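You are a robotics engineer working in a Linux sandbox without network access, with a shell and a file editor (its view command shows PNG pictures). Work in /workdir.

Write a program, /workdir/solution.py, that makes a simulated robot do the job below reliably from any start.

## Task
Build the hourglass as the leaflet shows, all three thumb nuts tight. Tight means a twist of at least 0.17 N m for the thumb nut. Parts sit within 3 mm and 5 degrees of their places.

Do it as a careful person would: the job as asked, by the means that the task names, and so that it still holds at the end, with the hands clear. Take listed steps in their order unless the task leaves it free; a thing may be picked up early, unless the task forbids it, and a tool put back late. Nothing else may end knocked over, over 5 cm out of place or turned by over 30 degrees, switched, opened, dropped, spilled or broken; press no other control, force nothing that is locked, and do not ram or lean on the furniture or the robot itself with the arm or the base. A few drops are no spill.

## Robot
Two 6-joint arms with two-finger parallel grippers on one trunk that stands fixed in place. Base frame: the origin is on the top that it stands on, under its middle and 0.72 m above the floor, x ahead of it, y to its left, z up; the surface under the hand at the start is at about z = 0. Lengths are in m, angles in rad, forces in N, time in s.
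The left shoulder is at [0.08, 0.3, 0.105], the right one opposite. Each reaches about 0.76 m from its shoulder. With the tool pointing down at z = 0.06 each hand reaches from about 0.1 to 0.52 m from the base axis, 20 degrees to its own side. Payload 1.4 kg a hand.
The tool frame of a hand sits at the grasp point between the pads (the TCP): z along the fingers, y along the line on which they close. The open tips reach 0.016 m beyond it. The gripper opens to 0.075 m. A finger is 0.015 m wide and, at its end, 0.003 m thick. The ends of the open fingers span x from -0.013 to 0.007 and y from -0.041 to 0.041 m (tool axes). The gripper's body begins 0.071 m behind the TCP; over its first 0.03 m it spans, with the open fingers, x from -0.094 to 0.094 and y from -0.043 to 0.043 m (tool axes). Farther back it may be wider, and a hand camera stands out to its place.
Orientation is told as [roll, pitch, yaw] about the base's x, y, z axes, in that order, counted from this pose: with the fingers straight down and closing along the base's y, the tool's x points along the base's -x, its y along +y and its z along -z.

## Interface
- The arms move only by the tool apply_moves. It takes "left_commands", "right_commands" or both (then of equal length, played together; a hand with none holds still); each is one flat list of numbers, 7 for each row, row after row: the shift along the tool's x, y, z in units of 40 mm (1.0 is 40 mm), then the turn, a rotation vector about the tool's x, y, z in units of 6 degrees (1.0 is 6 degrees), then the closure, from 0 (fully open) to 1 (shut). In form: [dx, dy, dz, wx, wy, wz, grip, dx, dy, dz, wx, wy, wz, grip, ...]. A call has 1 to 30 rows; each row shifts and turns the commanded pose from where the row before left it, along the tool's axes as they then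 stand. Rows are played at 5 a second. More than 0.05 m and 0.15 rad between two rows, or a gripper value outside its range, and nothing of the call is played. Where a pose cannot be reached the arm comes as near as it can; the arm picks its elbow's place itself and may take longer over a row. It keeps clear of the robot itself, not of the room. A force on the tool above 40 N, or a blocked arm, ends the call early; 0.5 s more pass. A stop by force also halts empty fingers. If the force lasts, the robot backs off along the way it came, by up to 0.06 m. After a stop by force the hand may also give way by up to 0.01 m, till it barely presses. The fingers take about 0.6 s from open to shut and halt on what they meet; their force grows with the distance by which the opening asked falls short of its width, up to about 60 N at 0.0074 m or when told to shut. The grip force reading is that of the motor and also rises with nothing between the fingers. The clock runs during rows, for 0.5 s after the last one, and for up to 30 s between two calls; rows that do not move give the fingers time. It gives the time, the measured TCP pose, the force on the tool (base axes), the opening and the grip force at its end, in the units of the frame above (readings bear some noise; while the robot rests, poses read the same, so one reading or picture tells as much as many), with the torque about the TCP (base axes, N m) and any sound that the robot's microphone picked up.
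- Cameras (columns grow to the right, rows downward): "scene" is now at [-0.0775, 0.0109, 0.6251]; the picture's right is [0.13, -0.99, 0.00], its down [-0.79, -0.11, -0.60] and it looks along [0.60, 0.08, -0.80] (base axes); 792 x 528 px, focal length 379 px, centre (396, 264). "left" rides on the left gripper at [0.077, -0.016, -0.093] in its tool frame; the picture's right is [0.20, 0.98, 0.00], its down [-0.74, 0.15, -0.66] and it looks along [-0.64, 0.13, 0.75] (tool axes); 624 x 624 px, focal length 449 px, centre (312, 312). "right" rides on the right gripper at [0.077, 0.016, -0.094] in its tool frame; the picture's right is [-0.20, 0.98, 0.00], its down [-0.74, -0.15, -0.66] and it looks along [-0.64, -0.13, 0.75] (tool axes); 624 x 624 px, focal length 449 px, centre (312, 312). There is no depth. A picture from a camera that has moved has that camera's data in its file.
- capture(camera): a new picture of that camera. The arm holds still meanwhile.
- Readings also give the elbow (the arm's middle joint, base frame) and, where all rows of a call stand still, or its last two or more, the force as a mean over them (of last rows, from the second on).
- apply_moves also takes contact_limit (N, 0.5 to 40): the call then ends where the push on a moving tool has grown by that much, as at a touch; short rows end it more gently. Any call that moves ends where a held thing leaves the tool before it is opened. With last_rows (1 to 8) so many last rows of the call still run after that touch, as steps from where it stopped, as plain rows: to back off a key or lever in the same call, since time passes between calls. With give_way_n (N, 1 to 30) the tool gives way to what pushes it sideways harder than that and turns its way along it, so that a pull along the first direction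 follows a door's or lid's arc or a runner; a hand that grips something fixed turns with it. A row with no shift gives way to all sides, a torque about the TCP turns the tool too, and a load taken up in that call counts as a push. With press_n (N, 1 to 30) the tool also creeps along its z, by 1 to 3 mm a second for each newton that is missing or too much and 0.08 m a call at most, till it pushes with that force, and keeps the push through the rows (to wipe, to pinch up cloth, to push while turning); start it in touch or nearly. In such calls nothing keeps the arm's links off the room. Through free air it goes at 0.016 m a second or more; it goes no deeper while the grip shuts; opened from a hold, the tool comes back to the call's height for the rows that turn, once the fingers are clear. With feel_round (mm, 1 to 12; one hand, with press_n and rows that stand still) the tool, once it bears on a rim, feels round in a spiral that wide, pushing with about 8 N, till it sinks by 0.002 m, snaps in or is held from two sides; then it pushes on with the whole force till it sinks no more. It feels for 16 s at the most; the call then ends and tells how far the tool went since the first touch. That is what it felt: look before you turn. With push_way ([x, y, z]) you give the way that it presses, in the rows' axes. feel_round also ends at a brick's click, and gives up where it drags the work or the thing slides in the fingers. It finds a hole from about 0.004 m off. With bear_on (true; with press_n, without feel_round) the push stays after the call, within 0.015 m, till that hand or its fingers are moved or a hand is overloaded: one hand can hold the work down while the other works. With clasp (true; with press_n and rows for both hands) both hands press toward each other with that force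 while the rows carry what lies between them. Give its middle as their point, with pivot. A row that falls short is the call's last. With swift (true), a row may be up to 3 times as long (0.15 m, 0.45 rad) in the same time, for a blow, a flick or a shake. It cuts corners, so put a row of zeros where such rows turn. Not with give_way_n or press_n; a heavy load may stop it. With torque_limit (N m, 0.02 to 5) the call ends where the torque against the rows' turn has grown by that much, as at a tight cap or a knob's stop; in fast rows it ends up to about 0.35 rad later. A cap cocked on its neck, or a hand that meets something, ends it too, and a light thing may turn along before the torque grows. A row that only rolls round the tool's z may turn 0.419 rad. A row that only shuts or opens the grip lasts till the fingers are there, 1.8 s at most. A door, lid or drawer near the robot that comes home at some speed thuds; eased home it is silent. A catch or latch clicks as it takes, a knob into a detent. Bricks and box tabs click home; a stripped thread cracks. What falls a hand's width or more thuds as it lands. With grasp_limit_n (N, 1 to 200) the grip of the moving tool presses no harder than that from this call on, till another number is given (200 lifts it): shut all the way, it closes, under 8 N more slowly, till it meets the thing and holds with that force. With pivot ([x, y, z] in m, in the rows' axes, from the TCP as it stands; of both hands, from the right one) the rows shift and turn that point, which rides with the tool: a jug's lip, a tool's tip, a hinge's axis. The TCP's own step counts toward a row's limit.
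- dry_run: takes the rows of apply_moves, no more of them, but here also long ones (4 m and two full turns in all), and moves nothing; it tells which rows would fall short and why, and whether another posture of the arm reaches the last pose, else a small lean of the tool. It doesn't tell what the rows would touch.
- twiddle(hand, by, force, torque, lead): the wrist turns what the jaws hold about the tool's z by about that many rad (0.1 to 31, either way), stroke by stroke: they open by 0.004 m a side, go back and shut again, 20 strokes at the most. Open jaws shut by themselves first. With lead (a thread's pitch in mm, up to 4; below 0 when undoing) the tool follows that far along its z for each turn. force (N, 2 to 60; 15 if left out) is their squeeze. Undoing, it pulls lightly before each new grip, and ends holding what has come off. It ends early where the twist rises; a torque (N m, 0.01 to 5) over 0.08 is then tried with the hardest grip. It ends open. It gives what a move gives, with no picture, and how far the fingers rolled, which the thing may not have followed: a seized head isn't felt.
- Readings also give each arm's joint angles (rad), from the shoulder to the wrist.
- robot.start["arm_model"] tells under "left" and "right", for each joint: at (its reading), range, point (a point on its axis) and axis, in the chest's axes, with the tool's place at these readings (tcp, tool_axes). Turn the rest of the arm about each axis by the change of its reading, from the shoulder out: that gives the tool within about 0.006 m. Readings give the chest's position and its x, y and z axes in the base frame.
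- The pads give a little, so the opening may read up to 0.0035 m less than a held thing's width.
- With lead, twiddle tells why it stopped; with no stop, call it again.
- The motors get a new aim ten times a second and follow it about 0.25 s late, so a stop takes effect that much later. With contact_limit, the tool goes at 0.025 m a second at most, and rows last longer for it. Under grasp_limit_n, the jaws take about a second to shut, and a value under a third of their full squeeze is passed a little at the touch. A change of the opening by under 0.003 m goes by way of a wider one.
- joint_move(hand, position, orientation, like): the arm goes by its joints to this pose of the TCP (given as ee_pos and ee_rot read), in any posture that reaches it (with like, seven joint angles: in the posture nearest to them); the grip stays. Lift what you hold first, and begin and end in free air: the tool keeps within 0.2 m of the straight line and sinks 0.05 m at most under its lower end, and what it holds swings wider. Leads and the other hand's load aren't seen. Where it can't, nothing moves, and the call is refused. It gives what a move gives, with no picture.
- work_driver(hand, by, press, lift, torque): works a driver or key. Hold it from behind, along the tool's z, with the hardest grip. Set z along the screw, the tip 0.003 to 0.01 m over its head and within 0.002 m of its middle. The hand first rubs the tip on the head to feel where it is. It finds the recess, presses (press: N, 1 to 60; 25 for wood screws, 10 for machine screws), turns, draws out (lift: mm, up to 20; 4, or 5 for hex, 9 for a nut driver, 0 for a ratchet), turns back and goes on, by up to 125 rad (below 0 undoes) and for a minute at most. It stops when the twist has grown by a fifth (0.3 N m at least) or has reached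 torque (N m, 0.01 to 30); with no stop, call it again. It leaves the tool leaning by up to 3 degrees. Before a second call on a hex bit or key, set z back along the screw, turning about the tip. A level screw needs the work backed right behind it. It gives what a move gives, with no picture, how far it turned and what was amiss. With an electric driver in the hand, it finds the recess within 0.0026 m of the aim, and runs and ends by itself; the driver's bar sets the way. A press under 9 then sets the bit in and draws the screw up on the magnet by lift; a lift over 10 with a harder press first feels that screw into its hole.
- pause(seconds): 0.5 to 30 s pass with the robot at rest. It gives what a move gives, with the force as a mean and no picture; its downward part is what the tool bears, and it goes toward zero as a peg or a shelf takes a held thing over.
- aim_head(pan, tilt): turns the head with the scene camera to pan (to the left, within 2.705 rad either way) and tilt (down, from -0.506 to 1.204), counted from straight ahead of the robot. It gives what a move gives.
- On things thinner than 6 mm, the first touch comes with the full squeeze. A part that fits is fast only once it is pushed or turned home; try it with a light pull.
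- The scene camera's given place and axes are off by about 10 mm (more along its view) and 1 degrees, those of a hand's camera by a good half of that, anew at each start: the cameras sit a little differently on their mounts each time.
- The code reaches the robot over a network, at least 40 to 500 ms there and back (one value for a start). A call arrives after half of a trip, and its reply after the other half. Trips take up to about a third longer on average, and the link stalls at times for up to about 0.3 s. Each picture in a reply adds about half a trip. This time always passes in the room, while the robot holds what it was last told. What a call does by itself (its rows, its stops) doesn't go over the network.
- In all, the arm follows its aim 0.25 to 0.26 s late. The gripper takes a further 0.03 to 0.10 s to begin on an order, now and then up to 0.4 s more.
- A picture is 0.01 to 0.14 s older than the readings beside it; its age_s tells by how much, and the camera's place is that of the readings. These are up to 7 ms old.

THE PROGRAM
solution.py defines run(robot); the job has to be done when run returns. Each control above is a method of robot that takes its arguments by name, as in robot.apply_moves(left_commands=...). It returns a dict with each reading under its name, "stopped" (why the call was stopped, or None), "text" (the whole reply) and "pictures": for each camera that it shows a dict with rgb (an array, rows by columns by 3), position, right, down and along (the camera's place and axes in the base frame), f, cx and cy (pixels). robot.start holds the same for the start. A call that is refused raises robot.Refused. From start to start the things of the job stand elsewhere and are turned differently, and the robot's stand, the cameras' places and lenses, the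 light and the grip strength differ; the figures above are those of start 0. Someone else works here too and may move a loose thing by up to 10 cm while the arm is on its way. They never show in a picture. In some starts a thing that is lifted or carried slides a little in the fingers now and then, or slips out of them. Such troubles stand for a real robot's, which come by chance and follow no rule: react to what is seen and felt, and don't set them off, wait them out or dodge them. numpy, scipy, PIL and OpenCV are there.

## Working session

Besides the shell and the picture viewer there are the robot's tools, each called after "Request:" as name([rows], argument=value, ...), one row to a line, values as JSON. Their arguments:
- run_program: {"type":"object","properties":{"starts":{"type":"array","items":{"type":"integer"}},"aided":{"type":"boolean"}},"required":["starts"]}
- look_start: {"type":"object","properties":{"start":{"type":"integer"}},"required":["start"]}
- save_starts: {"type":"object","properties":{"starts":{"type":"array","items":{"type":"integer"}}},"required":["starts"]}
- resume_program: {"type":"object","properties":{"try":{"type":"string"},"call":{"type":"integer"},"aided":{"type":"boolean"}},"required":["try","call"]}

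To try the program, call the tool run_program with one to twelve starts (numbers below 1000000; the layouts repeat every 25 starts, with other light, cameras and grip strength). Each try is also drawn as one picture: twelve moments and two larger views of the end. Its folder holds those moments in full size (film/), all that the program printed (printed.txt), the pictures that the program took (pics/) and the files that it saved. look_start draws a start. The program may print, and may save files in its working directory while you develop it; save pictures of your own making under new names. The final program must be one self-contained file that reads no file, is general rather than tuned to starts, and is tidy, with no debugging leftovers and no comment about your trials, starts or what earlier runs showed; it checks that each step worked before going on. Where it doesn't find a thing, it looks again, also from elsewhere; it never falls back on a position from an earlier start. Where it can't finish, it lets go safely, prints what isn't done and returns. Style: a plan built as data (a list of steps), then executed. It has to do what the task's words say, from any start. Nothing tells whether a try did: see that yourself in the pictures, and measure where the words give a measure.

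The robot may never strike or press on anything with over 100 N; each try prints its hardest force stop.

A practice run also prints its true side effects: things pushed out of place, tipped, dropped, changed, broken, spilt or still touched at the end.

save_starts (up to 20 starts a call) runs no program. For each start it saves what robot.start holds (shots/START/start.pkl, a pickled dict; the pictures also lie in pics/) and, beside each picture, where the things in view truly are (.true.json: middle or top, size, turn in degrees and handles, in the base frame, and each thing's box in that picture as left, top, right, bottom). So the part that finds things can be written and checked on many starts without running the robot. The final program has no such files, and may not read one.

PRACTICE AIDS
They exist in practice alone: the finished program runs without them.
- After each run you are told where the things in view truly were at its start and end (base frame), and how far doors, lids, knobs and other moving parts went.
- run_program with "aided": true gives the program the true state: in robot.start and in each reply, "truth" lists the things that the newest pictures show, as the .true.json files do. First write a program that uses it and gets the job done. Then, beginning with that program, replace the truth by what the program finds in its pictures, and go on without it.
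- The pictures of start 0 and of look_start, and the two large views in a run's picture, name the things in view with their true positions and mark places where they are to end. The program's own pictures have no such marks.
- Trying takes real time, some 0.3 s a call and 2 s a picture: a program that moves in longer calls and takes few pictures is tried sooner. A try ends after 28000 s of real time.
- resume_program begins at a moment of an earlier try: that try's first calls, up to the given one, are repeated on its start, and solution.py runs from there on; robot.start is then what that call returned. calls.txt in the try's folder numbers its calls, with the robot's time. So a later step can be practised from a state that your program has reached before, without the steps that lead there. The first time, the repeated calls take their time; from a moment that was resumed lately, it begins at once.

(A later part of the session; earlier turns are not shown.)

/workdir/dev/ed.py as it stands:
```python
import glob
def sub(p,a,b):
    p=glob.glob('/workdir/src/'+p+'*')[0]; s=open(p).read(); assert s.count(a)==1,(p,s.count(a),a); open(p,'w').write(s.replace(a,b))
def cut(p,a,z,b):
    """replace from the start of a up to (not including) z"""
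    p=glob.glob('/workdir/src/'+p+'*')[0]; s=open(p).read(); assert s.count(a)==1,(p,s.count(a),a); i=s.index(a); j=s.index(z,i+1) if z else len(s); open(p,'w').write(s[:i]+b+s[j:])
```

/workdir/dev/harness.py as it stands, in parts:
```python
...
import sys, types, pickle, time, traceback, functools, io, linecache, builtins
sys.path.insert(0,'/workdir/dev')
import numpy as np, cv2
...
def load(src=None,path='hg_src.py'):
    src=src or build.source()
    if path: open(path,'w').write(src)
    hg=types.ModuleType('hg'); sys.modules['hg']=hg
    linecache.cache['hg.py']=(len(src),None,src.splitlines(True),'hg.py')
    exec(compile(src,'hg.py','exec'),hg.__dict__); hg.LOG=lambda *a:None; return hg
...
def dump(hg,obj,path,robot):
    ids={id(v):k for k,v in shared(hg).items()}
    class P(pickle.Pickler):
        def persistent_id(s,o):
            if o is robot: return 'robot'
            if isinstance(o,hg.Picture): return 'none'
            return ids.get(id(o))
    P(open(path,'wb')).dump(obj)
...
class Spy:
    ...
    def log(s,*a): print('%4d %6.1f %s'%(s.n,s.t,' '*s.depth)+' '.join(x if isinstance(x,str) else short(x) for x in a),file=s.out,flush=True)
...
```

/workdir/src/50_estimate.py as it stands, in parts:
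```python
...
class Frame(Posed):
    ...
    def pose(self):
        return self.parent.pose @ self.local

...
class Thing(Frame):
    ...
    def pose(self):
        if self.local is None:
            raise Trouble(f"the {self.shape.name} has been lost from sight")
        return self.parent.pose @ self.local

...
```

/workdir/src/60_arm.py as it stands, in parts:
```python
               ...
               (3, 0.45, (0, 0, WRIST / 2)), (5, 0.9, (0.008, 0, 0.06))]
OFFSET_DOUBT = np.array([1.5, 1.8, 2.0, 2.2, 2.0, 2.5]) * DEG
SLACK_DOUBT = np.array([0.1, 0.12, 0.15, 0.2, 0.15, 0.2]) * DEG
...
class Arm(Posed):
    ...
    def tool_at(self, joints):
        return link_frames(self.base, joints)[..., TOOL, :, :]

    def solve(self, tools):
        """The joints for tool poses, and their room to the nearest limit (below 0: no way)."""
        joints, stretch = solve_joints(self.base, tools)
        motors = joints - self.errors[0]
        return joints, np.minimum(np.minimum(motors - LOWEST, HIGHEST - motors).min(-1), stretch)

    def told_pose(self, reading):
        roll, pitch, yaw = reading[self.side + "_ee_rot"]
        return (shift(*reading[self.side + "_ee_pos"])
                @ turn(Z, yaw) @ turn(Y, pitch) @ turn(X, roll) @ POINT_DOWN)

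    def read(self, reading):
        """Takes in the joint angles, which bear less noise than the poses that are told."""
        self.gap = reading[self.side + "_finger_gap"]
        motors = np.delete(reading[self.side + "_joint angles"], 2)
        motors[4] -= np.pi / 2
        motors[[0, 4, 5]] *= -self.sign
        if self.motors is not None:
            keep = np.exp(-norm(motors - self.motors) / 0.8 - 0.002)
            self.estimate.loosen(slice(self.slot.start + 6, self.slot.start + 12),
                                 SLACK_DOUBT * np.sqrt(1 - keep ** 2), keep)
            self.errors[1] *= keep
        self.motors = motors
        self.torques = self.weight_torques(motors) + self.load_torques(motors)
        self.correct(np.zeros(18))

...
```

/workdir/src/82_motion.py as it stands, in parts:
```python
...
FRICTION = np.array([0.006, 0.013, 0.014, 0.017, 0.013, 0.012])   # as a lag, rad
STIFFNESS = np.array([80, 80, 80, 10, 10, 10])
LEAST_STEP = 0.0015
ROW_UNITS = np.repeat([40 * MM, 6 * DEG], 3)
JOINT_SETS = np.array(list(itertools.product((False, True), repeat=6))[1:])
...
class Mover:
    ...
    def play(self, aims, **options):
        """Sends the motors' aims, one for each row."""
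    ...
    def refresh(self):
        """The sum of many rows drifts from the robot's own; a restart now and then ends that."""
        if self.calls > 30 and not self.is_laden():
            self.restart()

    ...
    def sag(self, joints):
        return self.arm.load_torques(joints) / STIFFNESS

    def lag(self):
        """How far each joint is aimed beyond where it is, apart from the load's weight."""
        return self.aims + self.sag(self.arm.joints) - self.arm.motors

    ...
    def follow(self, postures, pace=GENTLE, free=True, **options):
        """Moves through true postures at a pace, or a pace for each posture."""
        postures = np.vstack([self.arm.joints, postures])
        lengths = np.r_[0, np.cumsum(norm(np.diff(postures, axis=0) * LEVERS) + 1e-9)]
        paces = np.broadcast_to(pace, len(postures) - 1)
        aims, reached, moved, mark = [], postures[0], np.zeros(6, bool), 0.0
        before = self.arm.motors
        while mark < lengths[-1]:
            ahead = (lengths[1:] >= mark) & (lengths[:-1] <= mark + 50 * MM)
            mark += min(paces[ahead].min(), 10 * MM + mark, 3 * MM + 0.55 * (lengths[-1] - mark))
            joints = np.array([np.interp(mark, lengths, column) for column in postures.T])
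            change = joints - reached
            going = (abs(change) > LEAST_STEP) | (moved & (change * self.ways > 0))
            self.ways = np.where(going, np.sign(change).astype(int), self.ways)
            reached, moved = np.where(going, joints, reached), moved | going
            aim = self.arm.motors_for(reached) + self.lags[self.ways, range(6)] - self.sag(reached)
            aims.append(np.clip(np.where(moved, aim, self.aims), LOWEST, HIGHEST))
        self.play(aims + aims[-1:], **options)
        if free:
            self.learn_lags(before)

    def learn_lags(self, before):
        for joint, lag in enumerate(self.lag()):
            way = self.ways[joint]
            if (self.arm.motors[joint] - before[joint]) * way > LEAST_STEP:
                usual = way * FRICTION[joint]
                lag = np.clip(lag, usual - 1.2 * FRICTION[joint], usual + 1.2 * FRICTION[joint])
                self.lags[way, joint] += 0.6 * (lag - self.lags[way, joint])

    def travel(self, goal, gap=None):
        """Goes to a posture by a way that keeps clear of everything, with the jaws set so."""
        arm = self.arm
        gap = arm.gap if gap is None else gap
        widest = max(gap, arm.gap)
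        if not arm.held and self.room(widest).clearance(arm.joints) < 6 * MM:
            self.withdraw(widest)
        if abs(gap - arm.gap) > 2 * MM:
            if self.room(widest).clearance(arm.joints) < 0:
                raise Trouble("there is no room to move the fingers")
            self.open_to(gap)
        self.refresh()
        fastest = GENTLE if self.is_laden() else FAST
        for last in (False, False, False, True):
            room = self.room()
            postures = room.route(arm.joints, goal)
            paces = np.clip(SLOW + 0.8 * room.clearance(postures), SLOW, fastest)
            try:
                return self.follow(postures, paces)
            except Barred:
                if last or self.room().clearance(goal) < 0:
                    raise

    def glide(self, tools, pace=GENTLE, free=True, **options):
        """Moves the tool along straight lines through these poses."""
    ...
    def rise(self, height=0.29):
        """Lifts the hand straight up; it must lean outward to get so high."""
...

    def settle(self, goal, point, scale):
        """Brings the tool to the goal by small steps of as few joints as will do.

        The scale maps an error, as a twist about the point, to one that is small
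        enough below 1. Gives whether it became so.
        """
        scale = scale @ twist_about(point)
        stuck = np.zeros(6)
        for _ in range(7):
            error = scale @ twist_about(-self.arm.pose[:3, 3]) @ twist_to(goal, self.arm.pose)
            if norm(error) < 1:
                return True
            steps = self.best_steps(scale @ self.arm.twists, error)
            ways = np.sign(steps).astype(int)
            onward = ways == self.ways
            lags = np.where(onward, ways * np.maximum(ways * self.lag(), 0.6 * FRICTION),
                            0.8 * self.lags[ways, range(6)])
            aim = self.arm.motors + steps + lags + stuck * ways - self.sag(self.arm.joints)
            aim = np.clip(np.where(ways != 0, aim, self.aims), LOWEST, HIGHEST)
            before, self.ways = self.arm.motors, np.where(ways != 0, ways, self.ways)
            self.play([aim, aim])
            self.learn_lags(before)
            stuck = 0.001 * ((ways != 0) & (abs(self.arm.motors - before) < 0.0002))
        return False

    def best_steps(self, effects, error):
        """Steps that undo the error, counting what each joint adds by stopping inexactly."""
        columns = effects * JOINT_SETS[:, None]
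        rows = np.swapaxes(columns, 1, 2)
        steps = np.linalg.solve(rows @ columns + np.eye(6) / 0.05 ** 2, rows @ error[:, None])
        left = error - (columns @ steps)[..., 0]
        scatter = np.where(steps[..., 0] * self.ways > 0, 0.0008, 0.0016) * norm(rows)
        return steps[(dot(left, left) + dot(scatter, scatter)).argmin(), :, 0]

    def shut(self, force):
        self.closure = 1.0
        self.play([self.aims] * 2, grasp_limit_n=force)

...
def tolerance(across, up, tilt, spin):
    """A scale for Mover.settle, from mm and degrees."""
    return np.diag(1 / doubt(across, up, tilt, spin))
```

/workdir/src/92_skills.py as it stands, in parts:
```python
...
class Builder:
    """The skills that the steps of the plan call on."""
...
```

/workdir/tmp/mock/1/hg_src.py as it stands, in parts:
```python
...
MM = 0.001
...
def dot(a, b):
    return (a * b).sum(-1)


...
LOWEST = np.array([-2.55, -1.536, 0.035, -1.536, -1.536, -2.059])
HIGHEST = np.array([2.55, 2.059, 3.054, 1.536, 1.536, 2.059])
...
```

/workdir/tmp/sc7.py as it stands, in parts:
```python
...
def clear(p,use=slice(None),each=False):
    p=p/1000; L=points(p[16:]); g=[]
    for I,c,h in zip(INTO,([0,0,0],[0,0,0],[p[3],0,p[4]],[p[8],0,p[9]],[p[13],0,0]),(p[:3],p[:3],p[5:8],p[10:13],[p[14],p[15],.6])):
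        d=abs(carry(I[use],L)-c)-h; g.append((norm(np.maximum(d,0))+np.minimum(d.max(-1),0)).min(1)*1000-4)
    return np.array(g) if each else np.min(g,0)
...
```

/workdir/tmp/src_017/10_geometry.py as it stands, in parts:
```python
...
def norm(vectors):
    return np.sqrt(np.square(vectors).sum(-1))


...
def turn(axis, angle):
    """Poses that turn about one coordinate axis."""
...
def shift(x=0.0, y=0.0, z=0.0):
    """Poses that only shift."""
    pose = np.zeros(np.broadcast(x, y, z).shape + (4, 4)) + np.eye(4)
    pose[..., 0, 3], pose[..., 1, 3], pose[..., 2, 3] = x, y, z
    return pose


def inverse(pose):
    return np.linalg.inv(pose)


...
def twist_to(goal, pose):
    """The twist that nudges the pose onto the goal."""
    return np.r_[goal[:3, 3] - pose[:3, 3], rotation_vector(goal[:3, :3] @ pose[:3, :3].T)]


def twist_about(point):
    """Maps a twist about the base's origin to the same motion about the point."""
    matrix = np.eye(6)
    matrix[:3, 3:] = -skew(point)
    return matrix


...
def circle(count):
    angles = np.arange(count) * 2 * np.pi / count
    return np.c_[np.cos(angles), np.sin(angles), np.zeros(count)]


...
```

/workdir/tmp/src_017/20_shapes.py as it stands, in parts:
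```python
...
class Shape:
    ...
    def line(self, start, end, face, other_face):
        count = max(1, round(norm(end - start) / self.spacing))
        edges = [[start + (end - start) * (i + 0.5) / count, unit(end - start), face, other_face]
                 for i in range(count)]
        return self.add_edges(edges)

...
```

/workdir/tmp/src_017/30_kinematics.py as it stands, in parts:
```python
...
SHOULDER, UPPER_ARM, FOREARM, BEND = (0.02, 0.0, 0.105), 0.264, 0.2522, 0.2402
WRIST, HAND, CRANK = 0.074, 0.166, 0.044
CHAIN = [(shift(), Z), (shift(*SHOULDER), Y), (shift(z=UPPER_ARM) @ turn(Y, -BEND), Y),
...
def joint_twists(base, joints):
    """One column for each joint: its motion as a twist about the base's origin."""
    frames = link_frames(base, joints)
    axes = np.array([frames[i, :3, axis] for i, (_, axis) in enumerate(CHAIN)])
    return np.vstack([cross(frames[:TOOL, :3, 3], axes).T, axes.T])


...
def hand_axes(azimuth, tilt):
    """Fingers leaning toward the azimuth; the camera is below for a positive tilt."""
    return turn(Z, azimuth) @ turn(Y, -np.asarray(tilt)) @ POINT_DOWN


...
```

```bash
cd /workdir; cat > tmp/e3.py <<'E'
import sys; sys.path.insert(0,'/workdir/dev')
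from ed import *
cut('60','    def read(self, reading):','        if self.motors is not None:','''    def read(self, reading):
        """Takes in the joint angles and the tool's pose, each of which has noise of its own."""
        self.gap = reading[self.side + "_finger_gap"]
        motors = np.delete(reading[self.side + "_joint angles"], 2)
        motors[4] -= np.pi / 2
        motors[[0, 4, 5]] *= -self.sign
        tool = self.tool_at(motors)
        rows = twist_about(tool[:3, 3]) @ joint_twists(self.base, motors)
        motors += rows.T @ np.linalg.solve(rows @ rows.T + np.diag(POSE_NOISE ** 2),
                                           twist_to(self.told_pose(reading), tool))
''')
sub('60','''OFFSET_DOUBT =''','''POSE_NOISE = np.repeat([0.2, 1.1], 3)   # of the tool's pose, for each radian of the joints'
OFFSET_DOUBT =''')
sub('30','0.074, 0.166, 0.044','0.074, 0.1663, 0.044')
E
python3 tmp/e3.py
cat > solution.py <<'E'
import sys, os
sys.path.insert(0, '/workdir/dev')
import harness, numpy as np, pickle
def run(robot):
    hg = harness.load()
    b = hg.Builder(robot); m = b.movers['left']; arm = m.arm; dice = np.random.default_rng(int(robot.start['left_joint angles'][3]*1000))
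    m.rise()
    for i in range(7):
        tool = hg.shift(0.36 + (-1)**i*.02, 0.22 + (-1)**i*.02, 0.26-(-1)**i*.02) @ hg.turn(2, -0.3 + (-1)**i*.1) @ hg.hand_axes(0, (40+(-1)**i*5)*hg.DEG)
        m.follow(arm.solve(tool)[0][None], hg.GENTLE / 2)
    home = arm.motors.copy(); out = []; centre = (m.lags[1] + m.lags[-1]) / 2; half = (m.lags[1] - m.lags[-1]) / 2
    m.play([arm.motors + centre] * 2)
    for i in range(270):
        style = i % 3
        js = dice.choice(6, 3, replace=False); amp = np.zeros(6)
        amp[js] = np.sign(dice.normal(size=3) + (home - arm.motors)[js] / 0.015) * (half[js] + dice.uniform(-2, 10, 3) * 1e-3 * np.array([1,1,1,1.5,1.5,1.5])[js]) * [1, 1.25, 1.7][style]
        before = arm.motors; rest = before + centre; aim = rest + amp
        rows = [[aim] * 5, [aim] * 2, [aim]][style] + [rest + 0.15 * amp]
        m.play(rows)
        out.append((style, amp, arm.motors - before, half, centre))
    pickle.dump(out, open('pulses.pkl', 'wb'))
E
cat > dev/pulse.py <<'E'
import pickle,glob,sys,numpy as np,cv2
F=sorted(glob.glob('/workdir/runs/%s_*/pulses.pkl'%sys.argv[1])); W,H=260,200; S=len({d[0] for d in pickle.load(open(F[0],'rb'))})
im=np.full((S*H,6*W,3),255,np.uint8)
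for k,f in enumerate(F):
    D=pickle.load(open(f,'rb')); print('half',(D[0][3]*1000).round(),'centre',(D[0][4]*1000).round(),'idle',[round(float(np.std([d[2][j] for d in D if d[1][j]==0]))*1000,2) for j in range(6)])
    for st,amp,mv,*_ in D:
        for j in range(6):
            if amp[j]: cv2.circle(im,(int(j*W+W/2+amp[j]*1000*2.3),int(st*H+H/2-np.clip(mv[j]*1000,-19,19)*5)),2,[(255,0,0),(0,160,0),(0,0,255),(0,0,0)][k],-1)
for st in range(S):
    for j in range(6):
        cv2.rectangle(im,(j*W,st*H),(j*W+W,st*H+H),(0,0,0),1)
        for v in range(-15,16,5): cv2.line(im,(j*W,st*H+H//2+v*5),(j*W+W,st*H+H//2+v*5),(200,200,200),1)
cv2.imwrite('/workdir/tmp/a.png',im)
E
```

```text
(no output)
```

Request:
run_program(starts=[1,9,13], aided=true)

```text
start 1: the program ran to its end; ended at 489 s after 289 calls; force stops 0; side effects: none; picture: runs/020_start1/film.png
truly, at the start (base frame, m): marble foot middle [0.412, 0.139, 0.092], turned 120.0 degrees; glass bulb middle [0.538, 0.43, 0.076], turned 76.0 degrees; cork ring middle [0.443, 0.397, 0.006], turned 58.0 degrees; cork ring middle [0.214, 0.429, 0.006], turned 154.0 degrees; marble top middle [0.195, -0.092, 0.006], turned -69.0 degrees; brass collar middle [0.216, 0.261, 0.013], turned 86.0 degrees; walnut column middle [0.574, 0.337, 0.067], turned -138.0 degrees; brass collar middle [0.335, 0.322, 0.013], turned 37.0 degrees; walnut column middle [0.529, 0.297, 0.067], turned -138.0 degrees; brass collar middle [0.36, -0.044, 0.013], turned -47.0 degrees; walnut column middle [0.485, 0.257, 0.067], turned -138.0 degrees; thumb nut middle [0.293, 0.364, 0.009], turned -102.0 degrees; thumb nut middle [0.278, 0.17, 0.009], turned 81.0 degrees; thumb nut middle [0.085, 0.151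, 0.009], turned 111.0 degrees; leaflet middle [0.54, -0.042, 0.133], turned -135.0 degrees
truly, at the end (base frame, m): marble foot middle [0.412, 0.139, 0.092], turned 120.0 degrees; glass bulb middle [0.538, 0.43, 0.076], turned 76.0 degrees; cork ring middle [0.443, 0.397, 0.006], turned 58.0 degrees; cork ring middle [0.214, 0.429, 0.006], turned 154.0 degrees; marble top middle [0.195, -0.092, 0.006], turned -69.0 degrees; brass collar middle [0.216, 0.261, 0.013], turned 86.0 degrees; walnut column middle [0.574, 0.337, 0.067], turned -138.0 degrees; brass collar middle [0.335, 0.322, 0.013], turned 37.0 degrees; walnut column middle [0.529, 0.297, 0.067], turned -138.0 degrees; brass collar middle [0.36, -0.044, 0.013], turned -47.0 degrees; walnut column middle [0.485, 0.257, 0.067], turned -138.0 degrees; thumb nut middle [0.293, 0.364, 0.009], turned -102.0 degrees; thumb nut middle [0.278, 0.17, 0.009], turned 81.0 degrees; thumb nut middle [0.085, 0.151, 0.009], turned 111.0 degrees; parts board middle [0.556, 0.267, 0.012], turned -138.0 degrees; leaflet middle [0.54, -0.042, 0.133], turned -135.0 degrees

start 9: the program ran to its end; ended at 407 s after 289 calls; force stops 0; side effects: none; picture: runs/020_start9/film.png
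truly, at the start (base frame, m): marble foot middle [0.422, 0.226, 0.092], turned 144.0 degrees; glass bulb middle [0.634, 0.259, 0.084], turned 55.0 degrees; cork ring middle [0.459, 0.47, 0.006], turned 51.0 degrees; cork ring middle [0.496, 0.056, 0.006], turned -128.0 degrees; marble top middle [0.356, -0.023, 0.006], turned -147.0 degrees; brass collar middle [0.295, 0.326, 0.013], turned -59.0 degrees; walnut column middle [0.635, 0.425, 0.067], turned -124.0 degrees; brass collar middle [0.227, -0.06, 0.013], turned -100.0 degrees; walnut column middle [0.602, 0.375, 0.067], turned -124.0 degrees; brass collar middle [0.47, 0.104, 0.013], turned 23.0 degrees; walnut column middle [0.568, 0.325, 0.067], turned -124.0 degrees; thumb nut middle [0.201, 0.024, 0.009], turned 150.0 degrees; thumb nut middle [0.436, 0.371, 0.009], turned 16.0 degrees; thumb nut middle [0.208, 0.287, 0.009], turned -162.0 degrees; leaflet middle [0.639, -0.026, 0.133], turned -135.0 degrees
truly, at the end (base frame, m): marble foot middle [0.422, 0.226, 0.092], turned 144.0 degrees; glass bulb middle [0.634, 0.259, 0.084], turned 55.0 degrees; cork ring middle [0.459, 0.47, 0.006], turned 51.0 degrees; cork ring middle [0.496, 0.056, 0.006], turned -128.0 degrees; marble top middle [0.356, -0.023, 0.006], turned -147.0 degrees; brass collar middle [0.295, 0.326, 0.013], turned -59.0 degrees; walnut column middle [0.635, 0.425, 0.067], turned -124.0 degrees; brass collar middle [0.227, -0.06, 0.013], turned -100.0 degrees; walnut column middle [0.602, 0.375, 0.067], turned -124.0 degrees; brass collar middle [0.47, 0.104, 0.013], turned 23.0 degrees; walnut column middle [0.568, 0.325, 0.067], turned -124.0 degrees; thumb nut middle [0.201, 0.024, 0.009], turned 150.0 degrees; thumb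 nut middle [0.436, 0.371, 0.009], turned 16.0 degrees; thumb nut middle [0.208, 0.287, 0.009], turned -162.0 degrees; parts board middle [0.635, 0.352, 0.012], turned -124.0 degrees; leaflet middle [0.639, -0.026, 0.133], turned -135.0 degrees

start 13: the program ran to its end; ended at 402 s after 289 calls; force stops 0; side effects: none; picture: runs/020_start13/film.png
truly, at the start (base frame, m): marble foot middle [0.348, 0.149, 0.092], turned -117.0 degrees; glass bulb middle [0.617, 0.271, 0.084], turned 143.0 degrees; cork ring middle [0.42, 0.313, 0.006], turned 92.0 degrees; cork ring middle [0.365, 0.435, 0.006], turned -32.0 degrees; marble top middle [0.256, -0.062, 0.006], turned -144.0 degrees; brass collar middle [0.403, 0.381, 0.013], turned -165.0 degrees; walnut column middle [0.572, 0.339, 0.067], turned -136.0 degrees; brass collar middle [0.318, 0.347, 0.013], turned -60.0 degrees; walnut column middle [0.529, 0.297, 0.067], turned -136.0 degrees; brass collar middle [0.133, 0.199, 0.013], turned -167.0 degrees; walnut column middle [0.486, 0.256, 0.067], turned -136.0 degrees; thumb nut middle [0.501, 0.113, 0.009], turned 153.0 degrees; thumb nut middle [0.444, 0.059, 0.009], turned -100.0 degrees; thumb nut middle [0.218, 0.192, 0.009], turned -111.0 degrees; leaflet middle [0.556, -0.04, 0.133], turned -135.0 degrees
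truly, at the end (base frame, m): marble foot middle [0.348, 0.149, 0.092], turned -117.0 degrees; glass bulb middle [0.617, 0.271, 0.084], turned 143.0 degrees; cork ring middle [0.42, 0.313, 0.006], turned 92.0 degrees; cork ring middle [0.365, 0.435, 0.006], turned -32.0 degrees; marble top middle [0.256, -0.062, 0.006], turned -144.0 degrees; brass collar middle [0.403, 0.381, 0.013], turned -165.0 degrees; walnut column middle [0.572, 0.339, 0.067], turned -136.0 degrees; brass collar middle [0.318, 0.347, 0.013], turned -60.0 degrees; walnut column middle [0.529, 0.297, 0.067], turned -136.0 degrees; brass collar middle [0.133, 0.199, 0.013], turned -167.0 degrees; walnut column middle [0.486, 0.256, 0.067], turned -136.0 degrees; thumb nut middle [0.501, 0.113, 0.009], turned 153.0 degrees; thumb nut middle [0.444, 0.059, 0.009], turned -100.0 degrees; thumb nut middle [0.218, 0.192, 0.009], turned -111.0 degrees; parts board middle [0.557, 0.268, 0.012], turned -136.0 degrees; leaflet middle [0.556, -0.04, 0.133], turned -135.0 degrees
```

```bash
cd /workdir; python3 dev/pulse.py 020
```

```text
half [ 7. 14. 18. 21. 10. 12.] centre [ 2. -2.  1. -3.  2.  2.] idle [1.14, 0.43, 0.49, 0.44, 0.88, 0.53]
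half [10. 15. 18. 17. 10. 10.] centre [-2. -2. -3.  0.  1. -1.] idle [1.49, 0.39, 0.53, 0.53, 0.93, 0.53]
half [ 7. 15. 19. 20. 11. 11.] centre [ 1.  0. -3. -2.  1.  0.] idle [1.66, 0.47, 0.53, 0.43, 1.04, 0.57]
```

View /workdir/tmp/a.png

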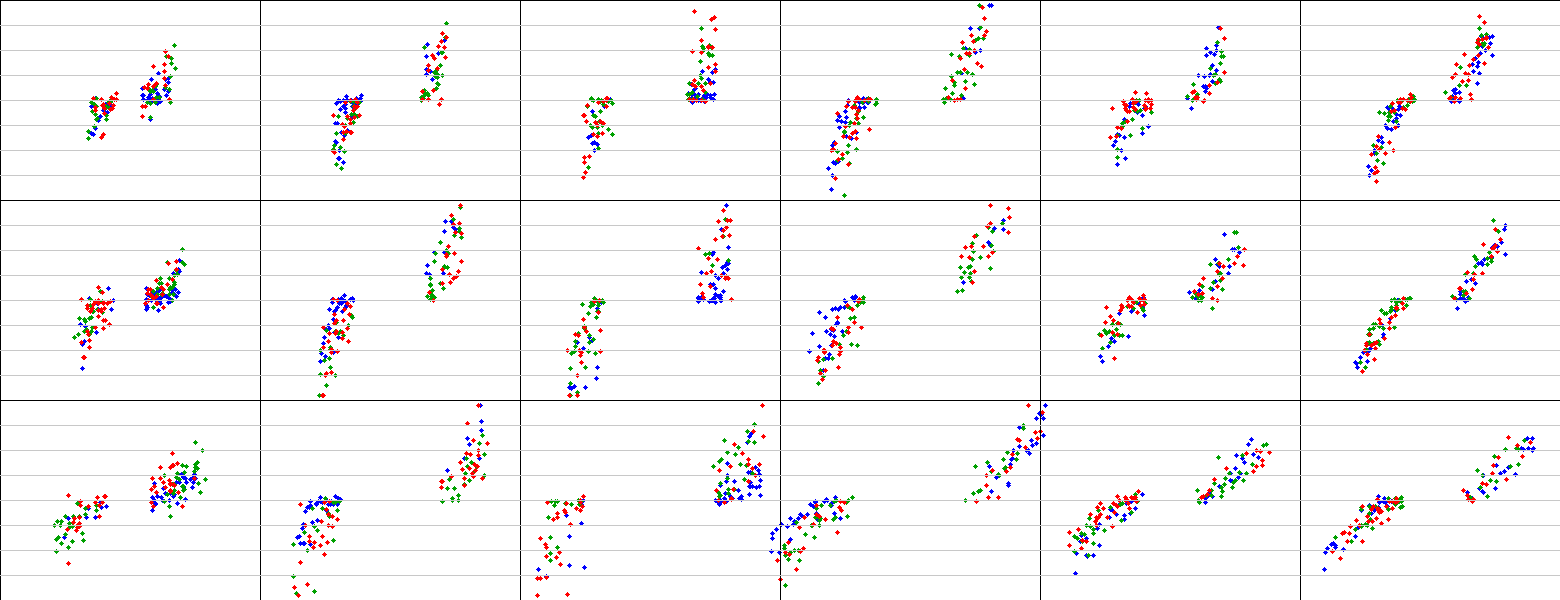

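```bash
cd /workdir; python3 - <<'E'
import sys; sys.path.insert(0,'/workdir/dev')
s=open('/workdir/src/82_motion.py').read(); i=s.index('    def settle('); j=s.index('    def shut(')
open('/workdir/tmp/old_settle.txt','w').write(s[i:j])
from ed import *
cut('82','    def settle(','    def shut(','''    def settle(self, goal, point, scale):
        """Brings the tool to the goal by nudging as few joints as will do.

        The scale maps an error, as a twist about the point, to one that is small
        enough below 1. Gives whether it became so. Between the nudges each joint is
        aimed where it is, so that its friction holds it.
        """
        arm, scale = self.arm, scale @ twist_about(point)
        for _ in range(7):
            error = scale @ twist_about(-arm.pose[:3, 3]) @ twist_to(goal, arm.pose)
            if norm(error) < 1:
                return True
            steps, before = self.best_steps(scale @ arm.twists, error), arm.motors
            ways, self.ways = np.sign(steps).astype(int), np.zeros(6, int)
            self.lags[0] = (self.lags[1] + self.lags[-1]) / 2
            wanted = before + steps - self.sag(arm.joints)
            push = wanted + self.lags[ways, range(6)]
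            self.play(np.clip(4 * [push] + [wanted + self.lags[0]], LOWEST, HIGHEST))
            self.learn_lags(ways, push + self.sag(arm.joints) - arm.motors)
        return False

    @staticmethod
    def best_steps(effects, error):
        """Steps that undo the error, counting what each joint adds by stopping inexactly."""
        columns = effects * JOINT_SETS[:, None]
        rows = np.swapaxes(columns, 1, 2)
        steps = np.linalg.solve(rows @ columns + np.eye(6) / 0.05 ** 2, rows @ error[:, None])
        left = error - (columns @ steps)[..., 0]
        scatter = STEP_SCATTER * norm(rows)
        return steps[(dot(left, left) + dot(scatter, scatter)).argmin(), :, 0]

''')
cut('82','    def learn_lags(','    def travel(','''    def learn_lags(self, ways, lags):
        """Takes in how far short of their aims the joints stopped that went these ways."""
        lags = np.clip(lags, (ways - 1.2) * FRICTION, (ways + 1.2) * FRICTION)
        self.lags[ways, range(6)] += 0.5 * (lags - self.lags[ways, range(6)])

''')
sub('82','''            self.learn_lags(before)

    def learn''','''            went = (self.arm.motors - before) * self.ways > LEAST_STEP
            self.learn_lags(self.ways * went, self.lag())

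    def learn''')
sub('82','''LEAST_STEP = 0.0015
''','''STEP_SCATTER = np.array([0.002, 0.0022, 0.0028, 0.0022, 0.002, 0.0013])
LEAST_STEP = 0.0015
''')
E
cat > solution.py <<'E'
import sys, os, textwrap
sys.path.insert(0, '/workdir/dev')
import harness, numpy as np, pickle
def run(robot):
    hg = harness.load()
    b = hg.Builder(robot); m = b.movers['left']; arm = m.arm; dice = np.random.default_rng(int(robot.start['left_joint angles'][3]*1000))
    m.rise(); out = []; MM = hg.MM; play = m.play; log = []
    def spy(aims, **k):
        play(aims, **k); log.append(arm.pose.copy())
    m.play = spy
    for i in range(36):
        if i % 3 == 0:
            tool = hg.shift(0.37 + dice.uniform(-.06, .06), 0.2 + dice.uniform(-.08, .08), 0.25) @ hg.turn(2, -0.3 + dice.uniform(-.5, .5)) @ hg.hand_axes(0, dice.uniform(32, 48)*hg.DEG)
            m.refresh(); m.follow(arm.solve(hg.shift(z=.015) @ tool)[0][None]); m.glide(tool, hg.GENTLE / 2)
        goal = hg.shift(*dice.normal(size=2) * 1.5 * MM) @ tool
        point = goal[:3, 3] - [0, 0, 0.035]; tip = hg.inverse(goal) @ hg.shift(*point)
        arc = (hg.twist_about(point) @ arm.twists)[:3, 1]; along = np.eye(6); along[:2, 2] = -arc[:2] / arc[2]
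        off = lambda pose: (along[:3, :3] @ ((pose @ tip)[:3, 3] - point) * 1000).round(2)
        log.clear(); ok = m.settle(goal, point, hg.tolerance(0.4, 2.5, 4, 15) @ along); errs = [off(p) for p in log]; a = off(arm.pose)
        m.follow(arm.joints + [[0, 0.011 / -arc[2], 0, 0, 0, 0]], hg.SLOW / 2, free=False); d = off(arm.pose)
        m.follow(arm.joints + [[0, -0.011 / -arc[2], 0, 0, 0, 0]], hg.SLOW, free=False)
        out.append((ok, errs, a, d))
    pickle.dump(out, open('settles.pkl', 'wb'))
E
cat > dev/setstat.py <<'E'
import pickle,glob,sys,numpy as np
np.set_printoptions(precision=2,suppress=True,linewidth=200)
for f in sorted(glob.glob('/workdir/runs/%s_*/settles.pkl'%sys.argv[1])):
    D=pickle.load(open(f,'rb'))
    print('ok',np.mean([d[0] for d in D]).round(2),'steps',np.mean([len(d[1]) for d in D]).round(1),'final xy',np.percentile([np.hypot(*d[2][:2]) for d in D],[50,80,95]),'after dip',np.percentile([np.hypot(*d[3][:2]) for d in D],[50,80,95]),'dip dz',np.percentile([d[3][2]-d[2][2] for d in D],[5,50,95]))
for d in D[10:20]: print(' '.join('(%.1f %.1f %.1f)'%tuple(e) for e in d[1]),'->',d[3])
E
```

```text
(no output)
```

Request:
run_program(starts=[1,9], aided=true)

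```text
start 1: the program ran to its end; ended at 486 s after 273 calls; force stops 0; side effects: none; picture: runs/021_start1/film.png
truly, at the start (base frame, m): marble foot middle [0.412, 0.139, 0.092], turned 120.0 degrees; glass bulb middle [0.538, 0.43, 0.076], turned 76.0 degrees; cork ring middle [0.443, 0.397, 0.006], turned 58.0 degrees; cork ring middle [0.214, 0.429, 0.006], turned 154.0 degrees; marble top middle [0.195, -0.092, 0.006], turned -69.0 degrees; brass collar middle [0.216, 0.261, 0.013], turned 86.0 degrees; walnut column middle [0.574, 0.337, 0.067], turned -138.0 degrees; brass collar middle [0.335, 0.322, 0.013], turned 37.0 degrees; walnut column middle [0.529, 0.297, 0.067], turned -138.0 degrees; brass collar middle [0.36, -0.044, 0.013], turned -47.0 degrees; walnut column middle [0.485, 0.257, 0.067], turned -138.0 degrees; thumb nut middle [0.293, 0.364, 0.009], turned -102.0 degrees; thumb nut middle [0.278, 0.17, 0.009], turned 81.0 degrees; thumb nut middle [0.085, 0.151, 0.009], turned 111.0 degrees; leaflet middle [0.54, -0.042, 0.133], turned -135.0 degrees
truly, at the end (base frame, m): marble foot middle [0.412, 0.139, 0.092], turned 120.0 degrees; glass bulb middle [0.538, 0.43, 0.076], turned 76.0 degrees; cork ring middle [0.443, 0.397, 0.006], turned 58.0 degrees; cork ring middle [0.214, 0.429, 0.006], turned 154.0 degrees; marble top middle [0.195, -0.092, 0.006], turned -69.0 degrees; brass collar middle [0.216, 0.261, 0.013], turned 86.0 degrees; brass collar middle [0.335, 0.322, 0.013], turned 37.0 degrees; walnut column middle [0.529, 0.297, 0.067], turned -138.0 degrees; brass collar middle [0.36, -0.044, 0.013], turned -47.0 degrees; walnut column middle [0.485, 0.257, 0.067], turned -138.0 degrees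; thumb nut middle [0.293, 0.364, 0.009], turned -102.0 degrees; thumb nut middle [0.278, 0.17, 0.009], turned 81.0 degrees; thumb nut middle [0.085, 0.151, 0.009], turned 111.0 degrees; parts board middle [0.556, 0.267, 0.012], turned -138.0 degrees; leaflet middle [0.54, -0.042, 0.133], turned -135.0 degrees

start 9: the program ran to its end; ended at 388 s after 265 calls; force stops 0; side effects: none; picture: runs/021_start9/film.png
truly, at the start (base frame, m): marble foot middle [0.422, 0.226, 0.092], turned 144.0 degrees; glass bulb middle [0.634, 0.259, 0.084], turned 55.0 degrees; cork ring middle [0.459, 0.47, 0.006], turned 51.0 degrees; cork ring middle [0.496, 0.056, 0.006], turned -128.0 degrees; marble top middle [0.356, -0.023, 0.006], turned -147.0 degrees; brass collar middle [0.295, 0.326, 0.013], turned -59.0 degrees; walnut column middle [0.635, 0.425, 0.067], turned -124.0 degrees; brass collar middle [0.227, -0.06, 0.013], turned -100.0 degrees; walnut column middle [0.602, 0.375, 0.067], turned -124.0 degrees; brass collar middle [0.47, 0.104, 0.013], turned 23.0 degrees; walnut column middle [0.568, 0.325, 0.067], turned -124.0 degrees; thumb nut middle [0.201, 0.024, 0.009], turned 150.0 degrees; thumb nut middle [0.436, 0.371, 0.009], turned 16.0 degrees; thumb nut middle [0.208, 0.287, 0.009], turned -162.0 degrees; leaflet middle [0.639, -0.026, 0.133], turned -135.0 degrees
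truly, at the end (base frame, m): marble foot middle [0.422, 0.226, 0.092], turned 144.0 degrees; cork ring middle [0.459, 0.47, 0.006], turned 51.0 degrees; cork ring middle [0.496, 0.056, 0.006], turned -128.0 degrees; marble top middle [0.356, -0.023, 0.006], turned -147.0 degrees; brass collar middle [0.295, 0.326, 0.013], turned -59.0 degrees; walnut column middle [0.635, 0.425, 0.067], turned -124.0 degrees; brass collar middle [0.227, -0.06, 0.013], turned -100.0 degrees; walnut column middle [0.602, 0.375, 0.067], turned -124.0 degrees; brass collar middle [0.47, 0.104, 0.013], turned 23.0 degrees; walnut column middle [0.568, 0.325, 0.067], turned -124.0 degrees; thumb nut middle [0.201, 0.024, 0.009], turned 150.0 degrees; thumb nut middle [0.436, 0.371, 0.009], turned 16.0 degrees; thumb nut middle [0.208, 0.287, 0.009], turned -162.0 degrees; leaflet middle [0.639, -0.026, 0.133], turned -135.0 degrees; parts board middle [0.635, 0.352, 0.012], turned -124.0 degrees
```

```bash
cd /workdir; python3 dev/setstat.py 021
```

```text
ok 0.81 steps 3.9 final xy [0.2  0.3  0.57] after dip [0.47 0.61 0.86] dip dz [-12.52 -10.82  -9.76]
ok 0.81 steps 3.5 final xy [0.25 0.37 0.99] after dip [0.67 1.   1.4 ] dip dz [-13.04 -11.45  -9.42]
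(-0.0 -1.0 0.3) (0.2 -0.3 0.5) (0.7 0.7 0.5) (0.6 -0.2 0.5) (0.4 -0.7 0.6) (0.7 0.3 0.5) (0.9 0.6 0.6) -> [  0.29   0.51 -12.34]
(0.2 -0.5 0.9) (0.3 0.3 0.8) (0.3 -0.0 0.0) -> [ -0.15   0.09 -11.83]
(0.0 -0.5 -2.2) (0.2 -0.6 -0.8) (0.2 -0.4 -0.7) (0.5 0.2 0.3) (0.3 -0.3 0.3) (0.4 -0.3 0.5) (0.2 0.0 0.3) -> [ -0.54  -0.6  -12.54]
(-0.5 0.5 1.4) (0.5 1.6 -1.2) (-0.2 0.5 -1.1) (-0.7 -0.5 1.4) (-0.2 0.0 -0.1) -> [ -0.47   1.09 -12.78]
(-1.1 0.6 -0.6) (-1.1 0.5 -0.5) (-0.4 -0.3 -0.2) (0.1 0.5 -0.2) (-0.3 -0.1 -0.1) -> [ -0.83   0.14 -11.66]
(0.8 0.9 -0.4) (-0.0 0.0 0.9) -> [-0.29  0.23 -8.53]
(0.9 -0.1 0.4) (0.4 0.1 0.2) (0.3 -0.4 0.3) (0.5 0.1 0.3) (-0.3 -0.6 0.1) (-0.0 0.4 0.2) (0.0 0.2 0.4) -> [ -0.3    0.48 -10.47]
(0.6 0.5 -0.1) (0.1 0.2 -0.2) -> [ -0.39   0.2  -11.57]
(-0.1 -0.5 0.5) (-0.3 -0.5 0.5) (-0.1 -0.3 0.7) -> [ -0.34  -0.22 -10.71]
(0.9 0.9 1.1) (0.1 0.5 0.5) (0.3 -0.2 0.6) -> [ -0.18  -0.4  -12.64]
```

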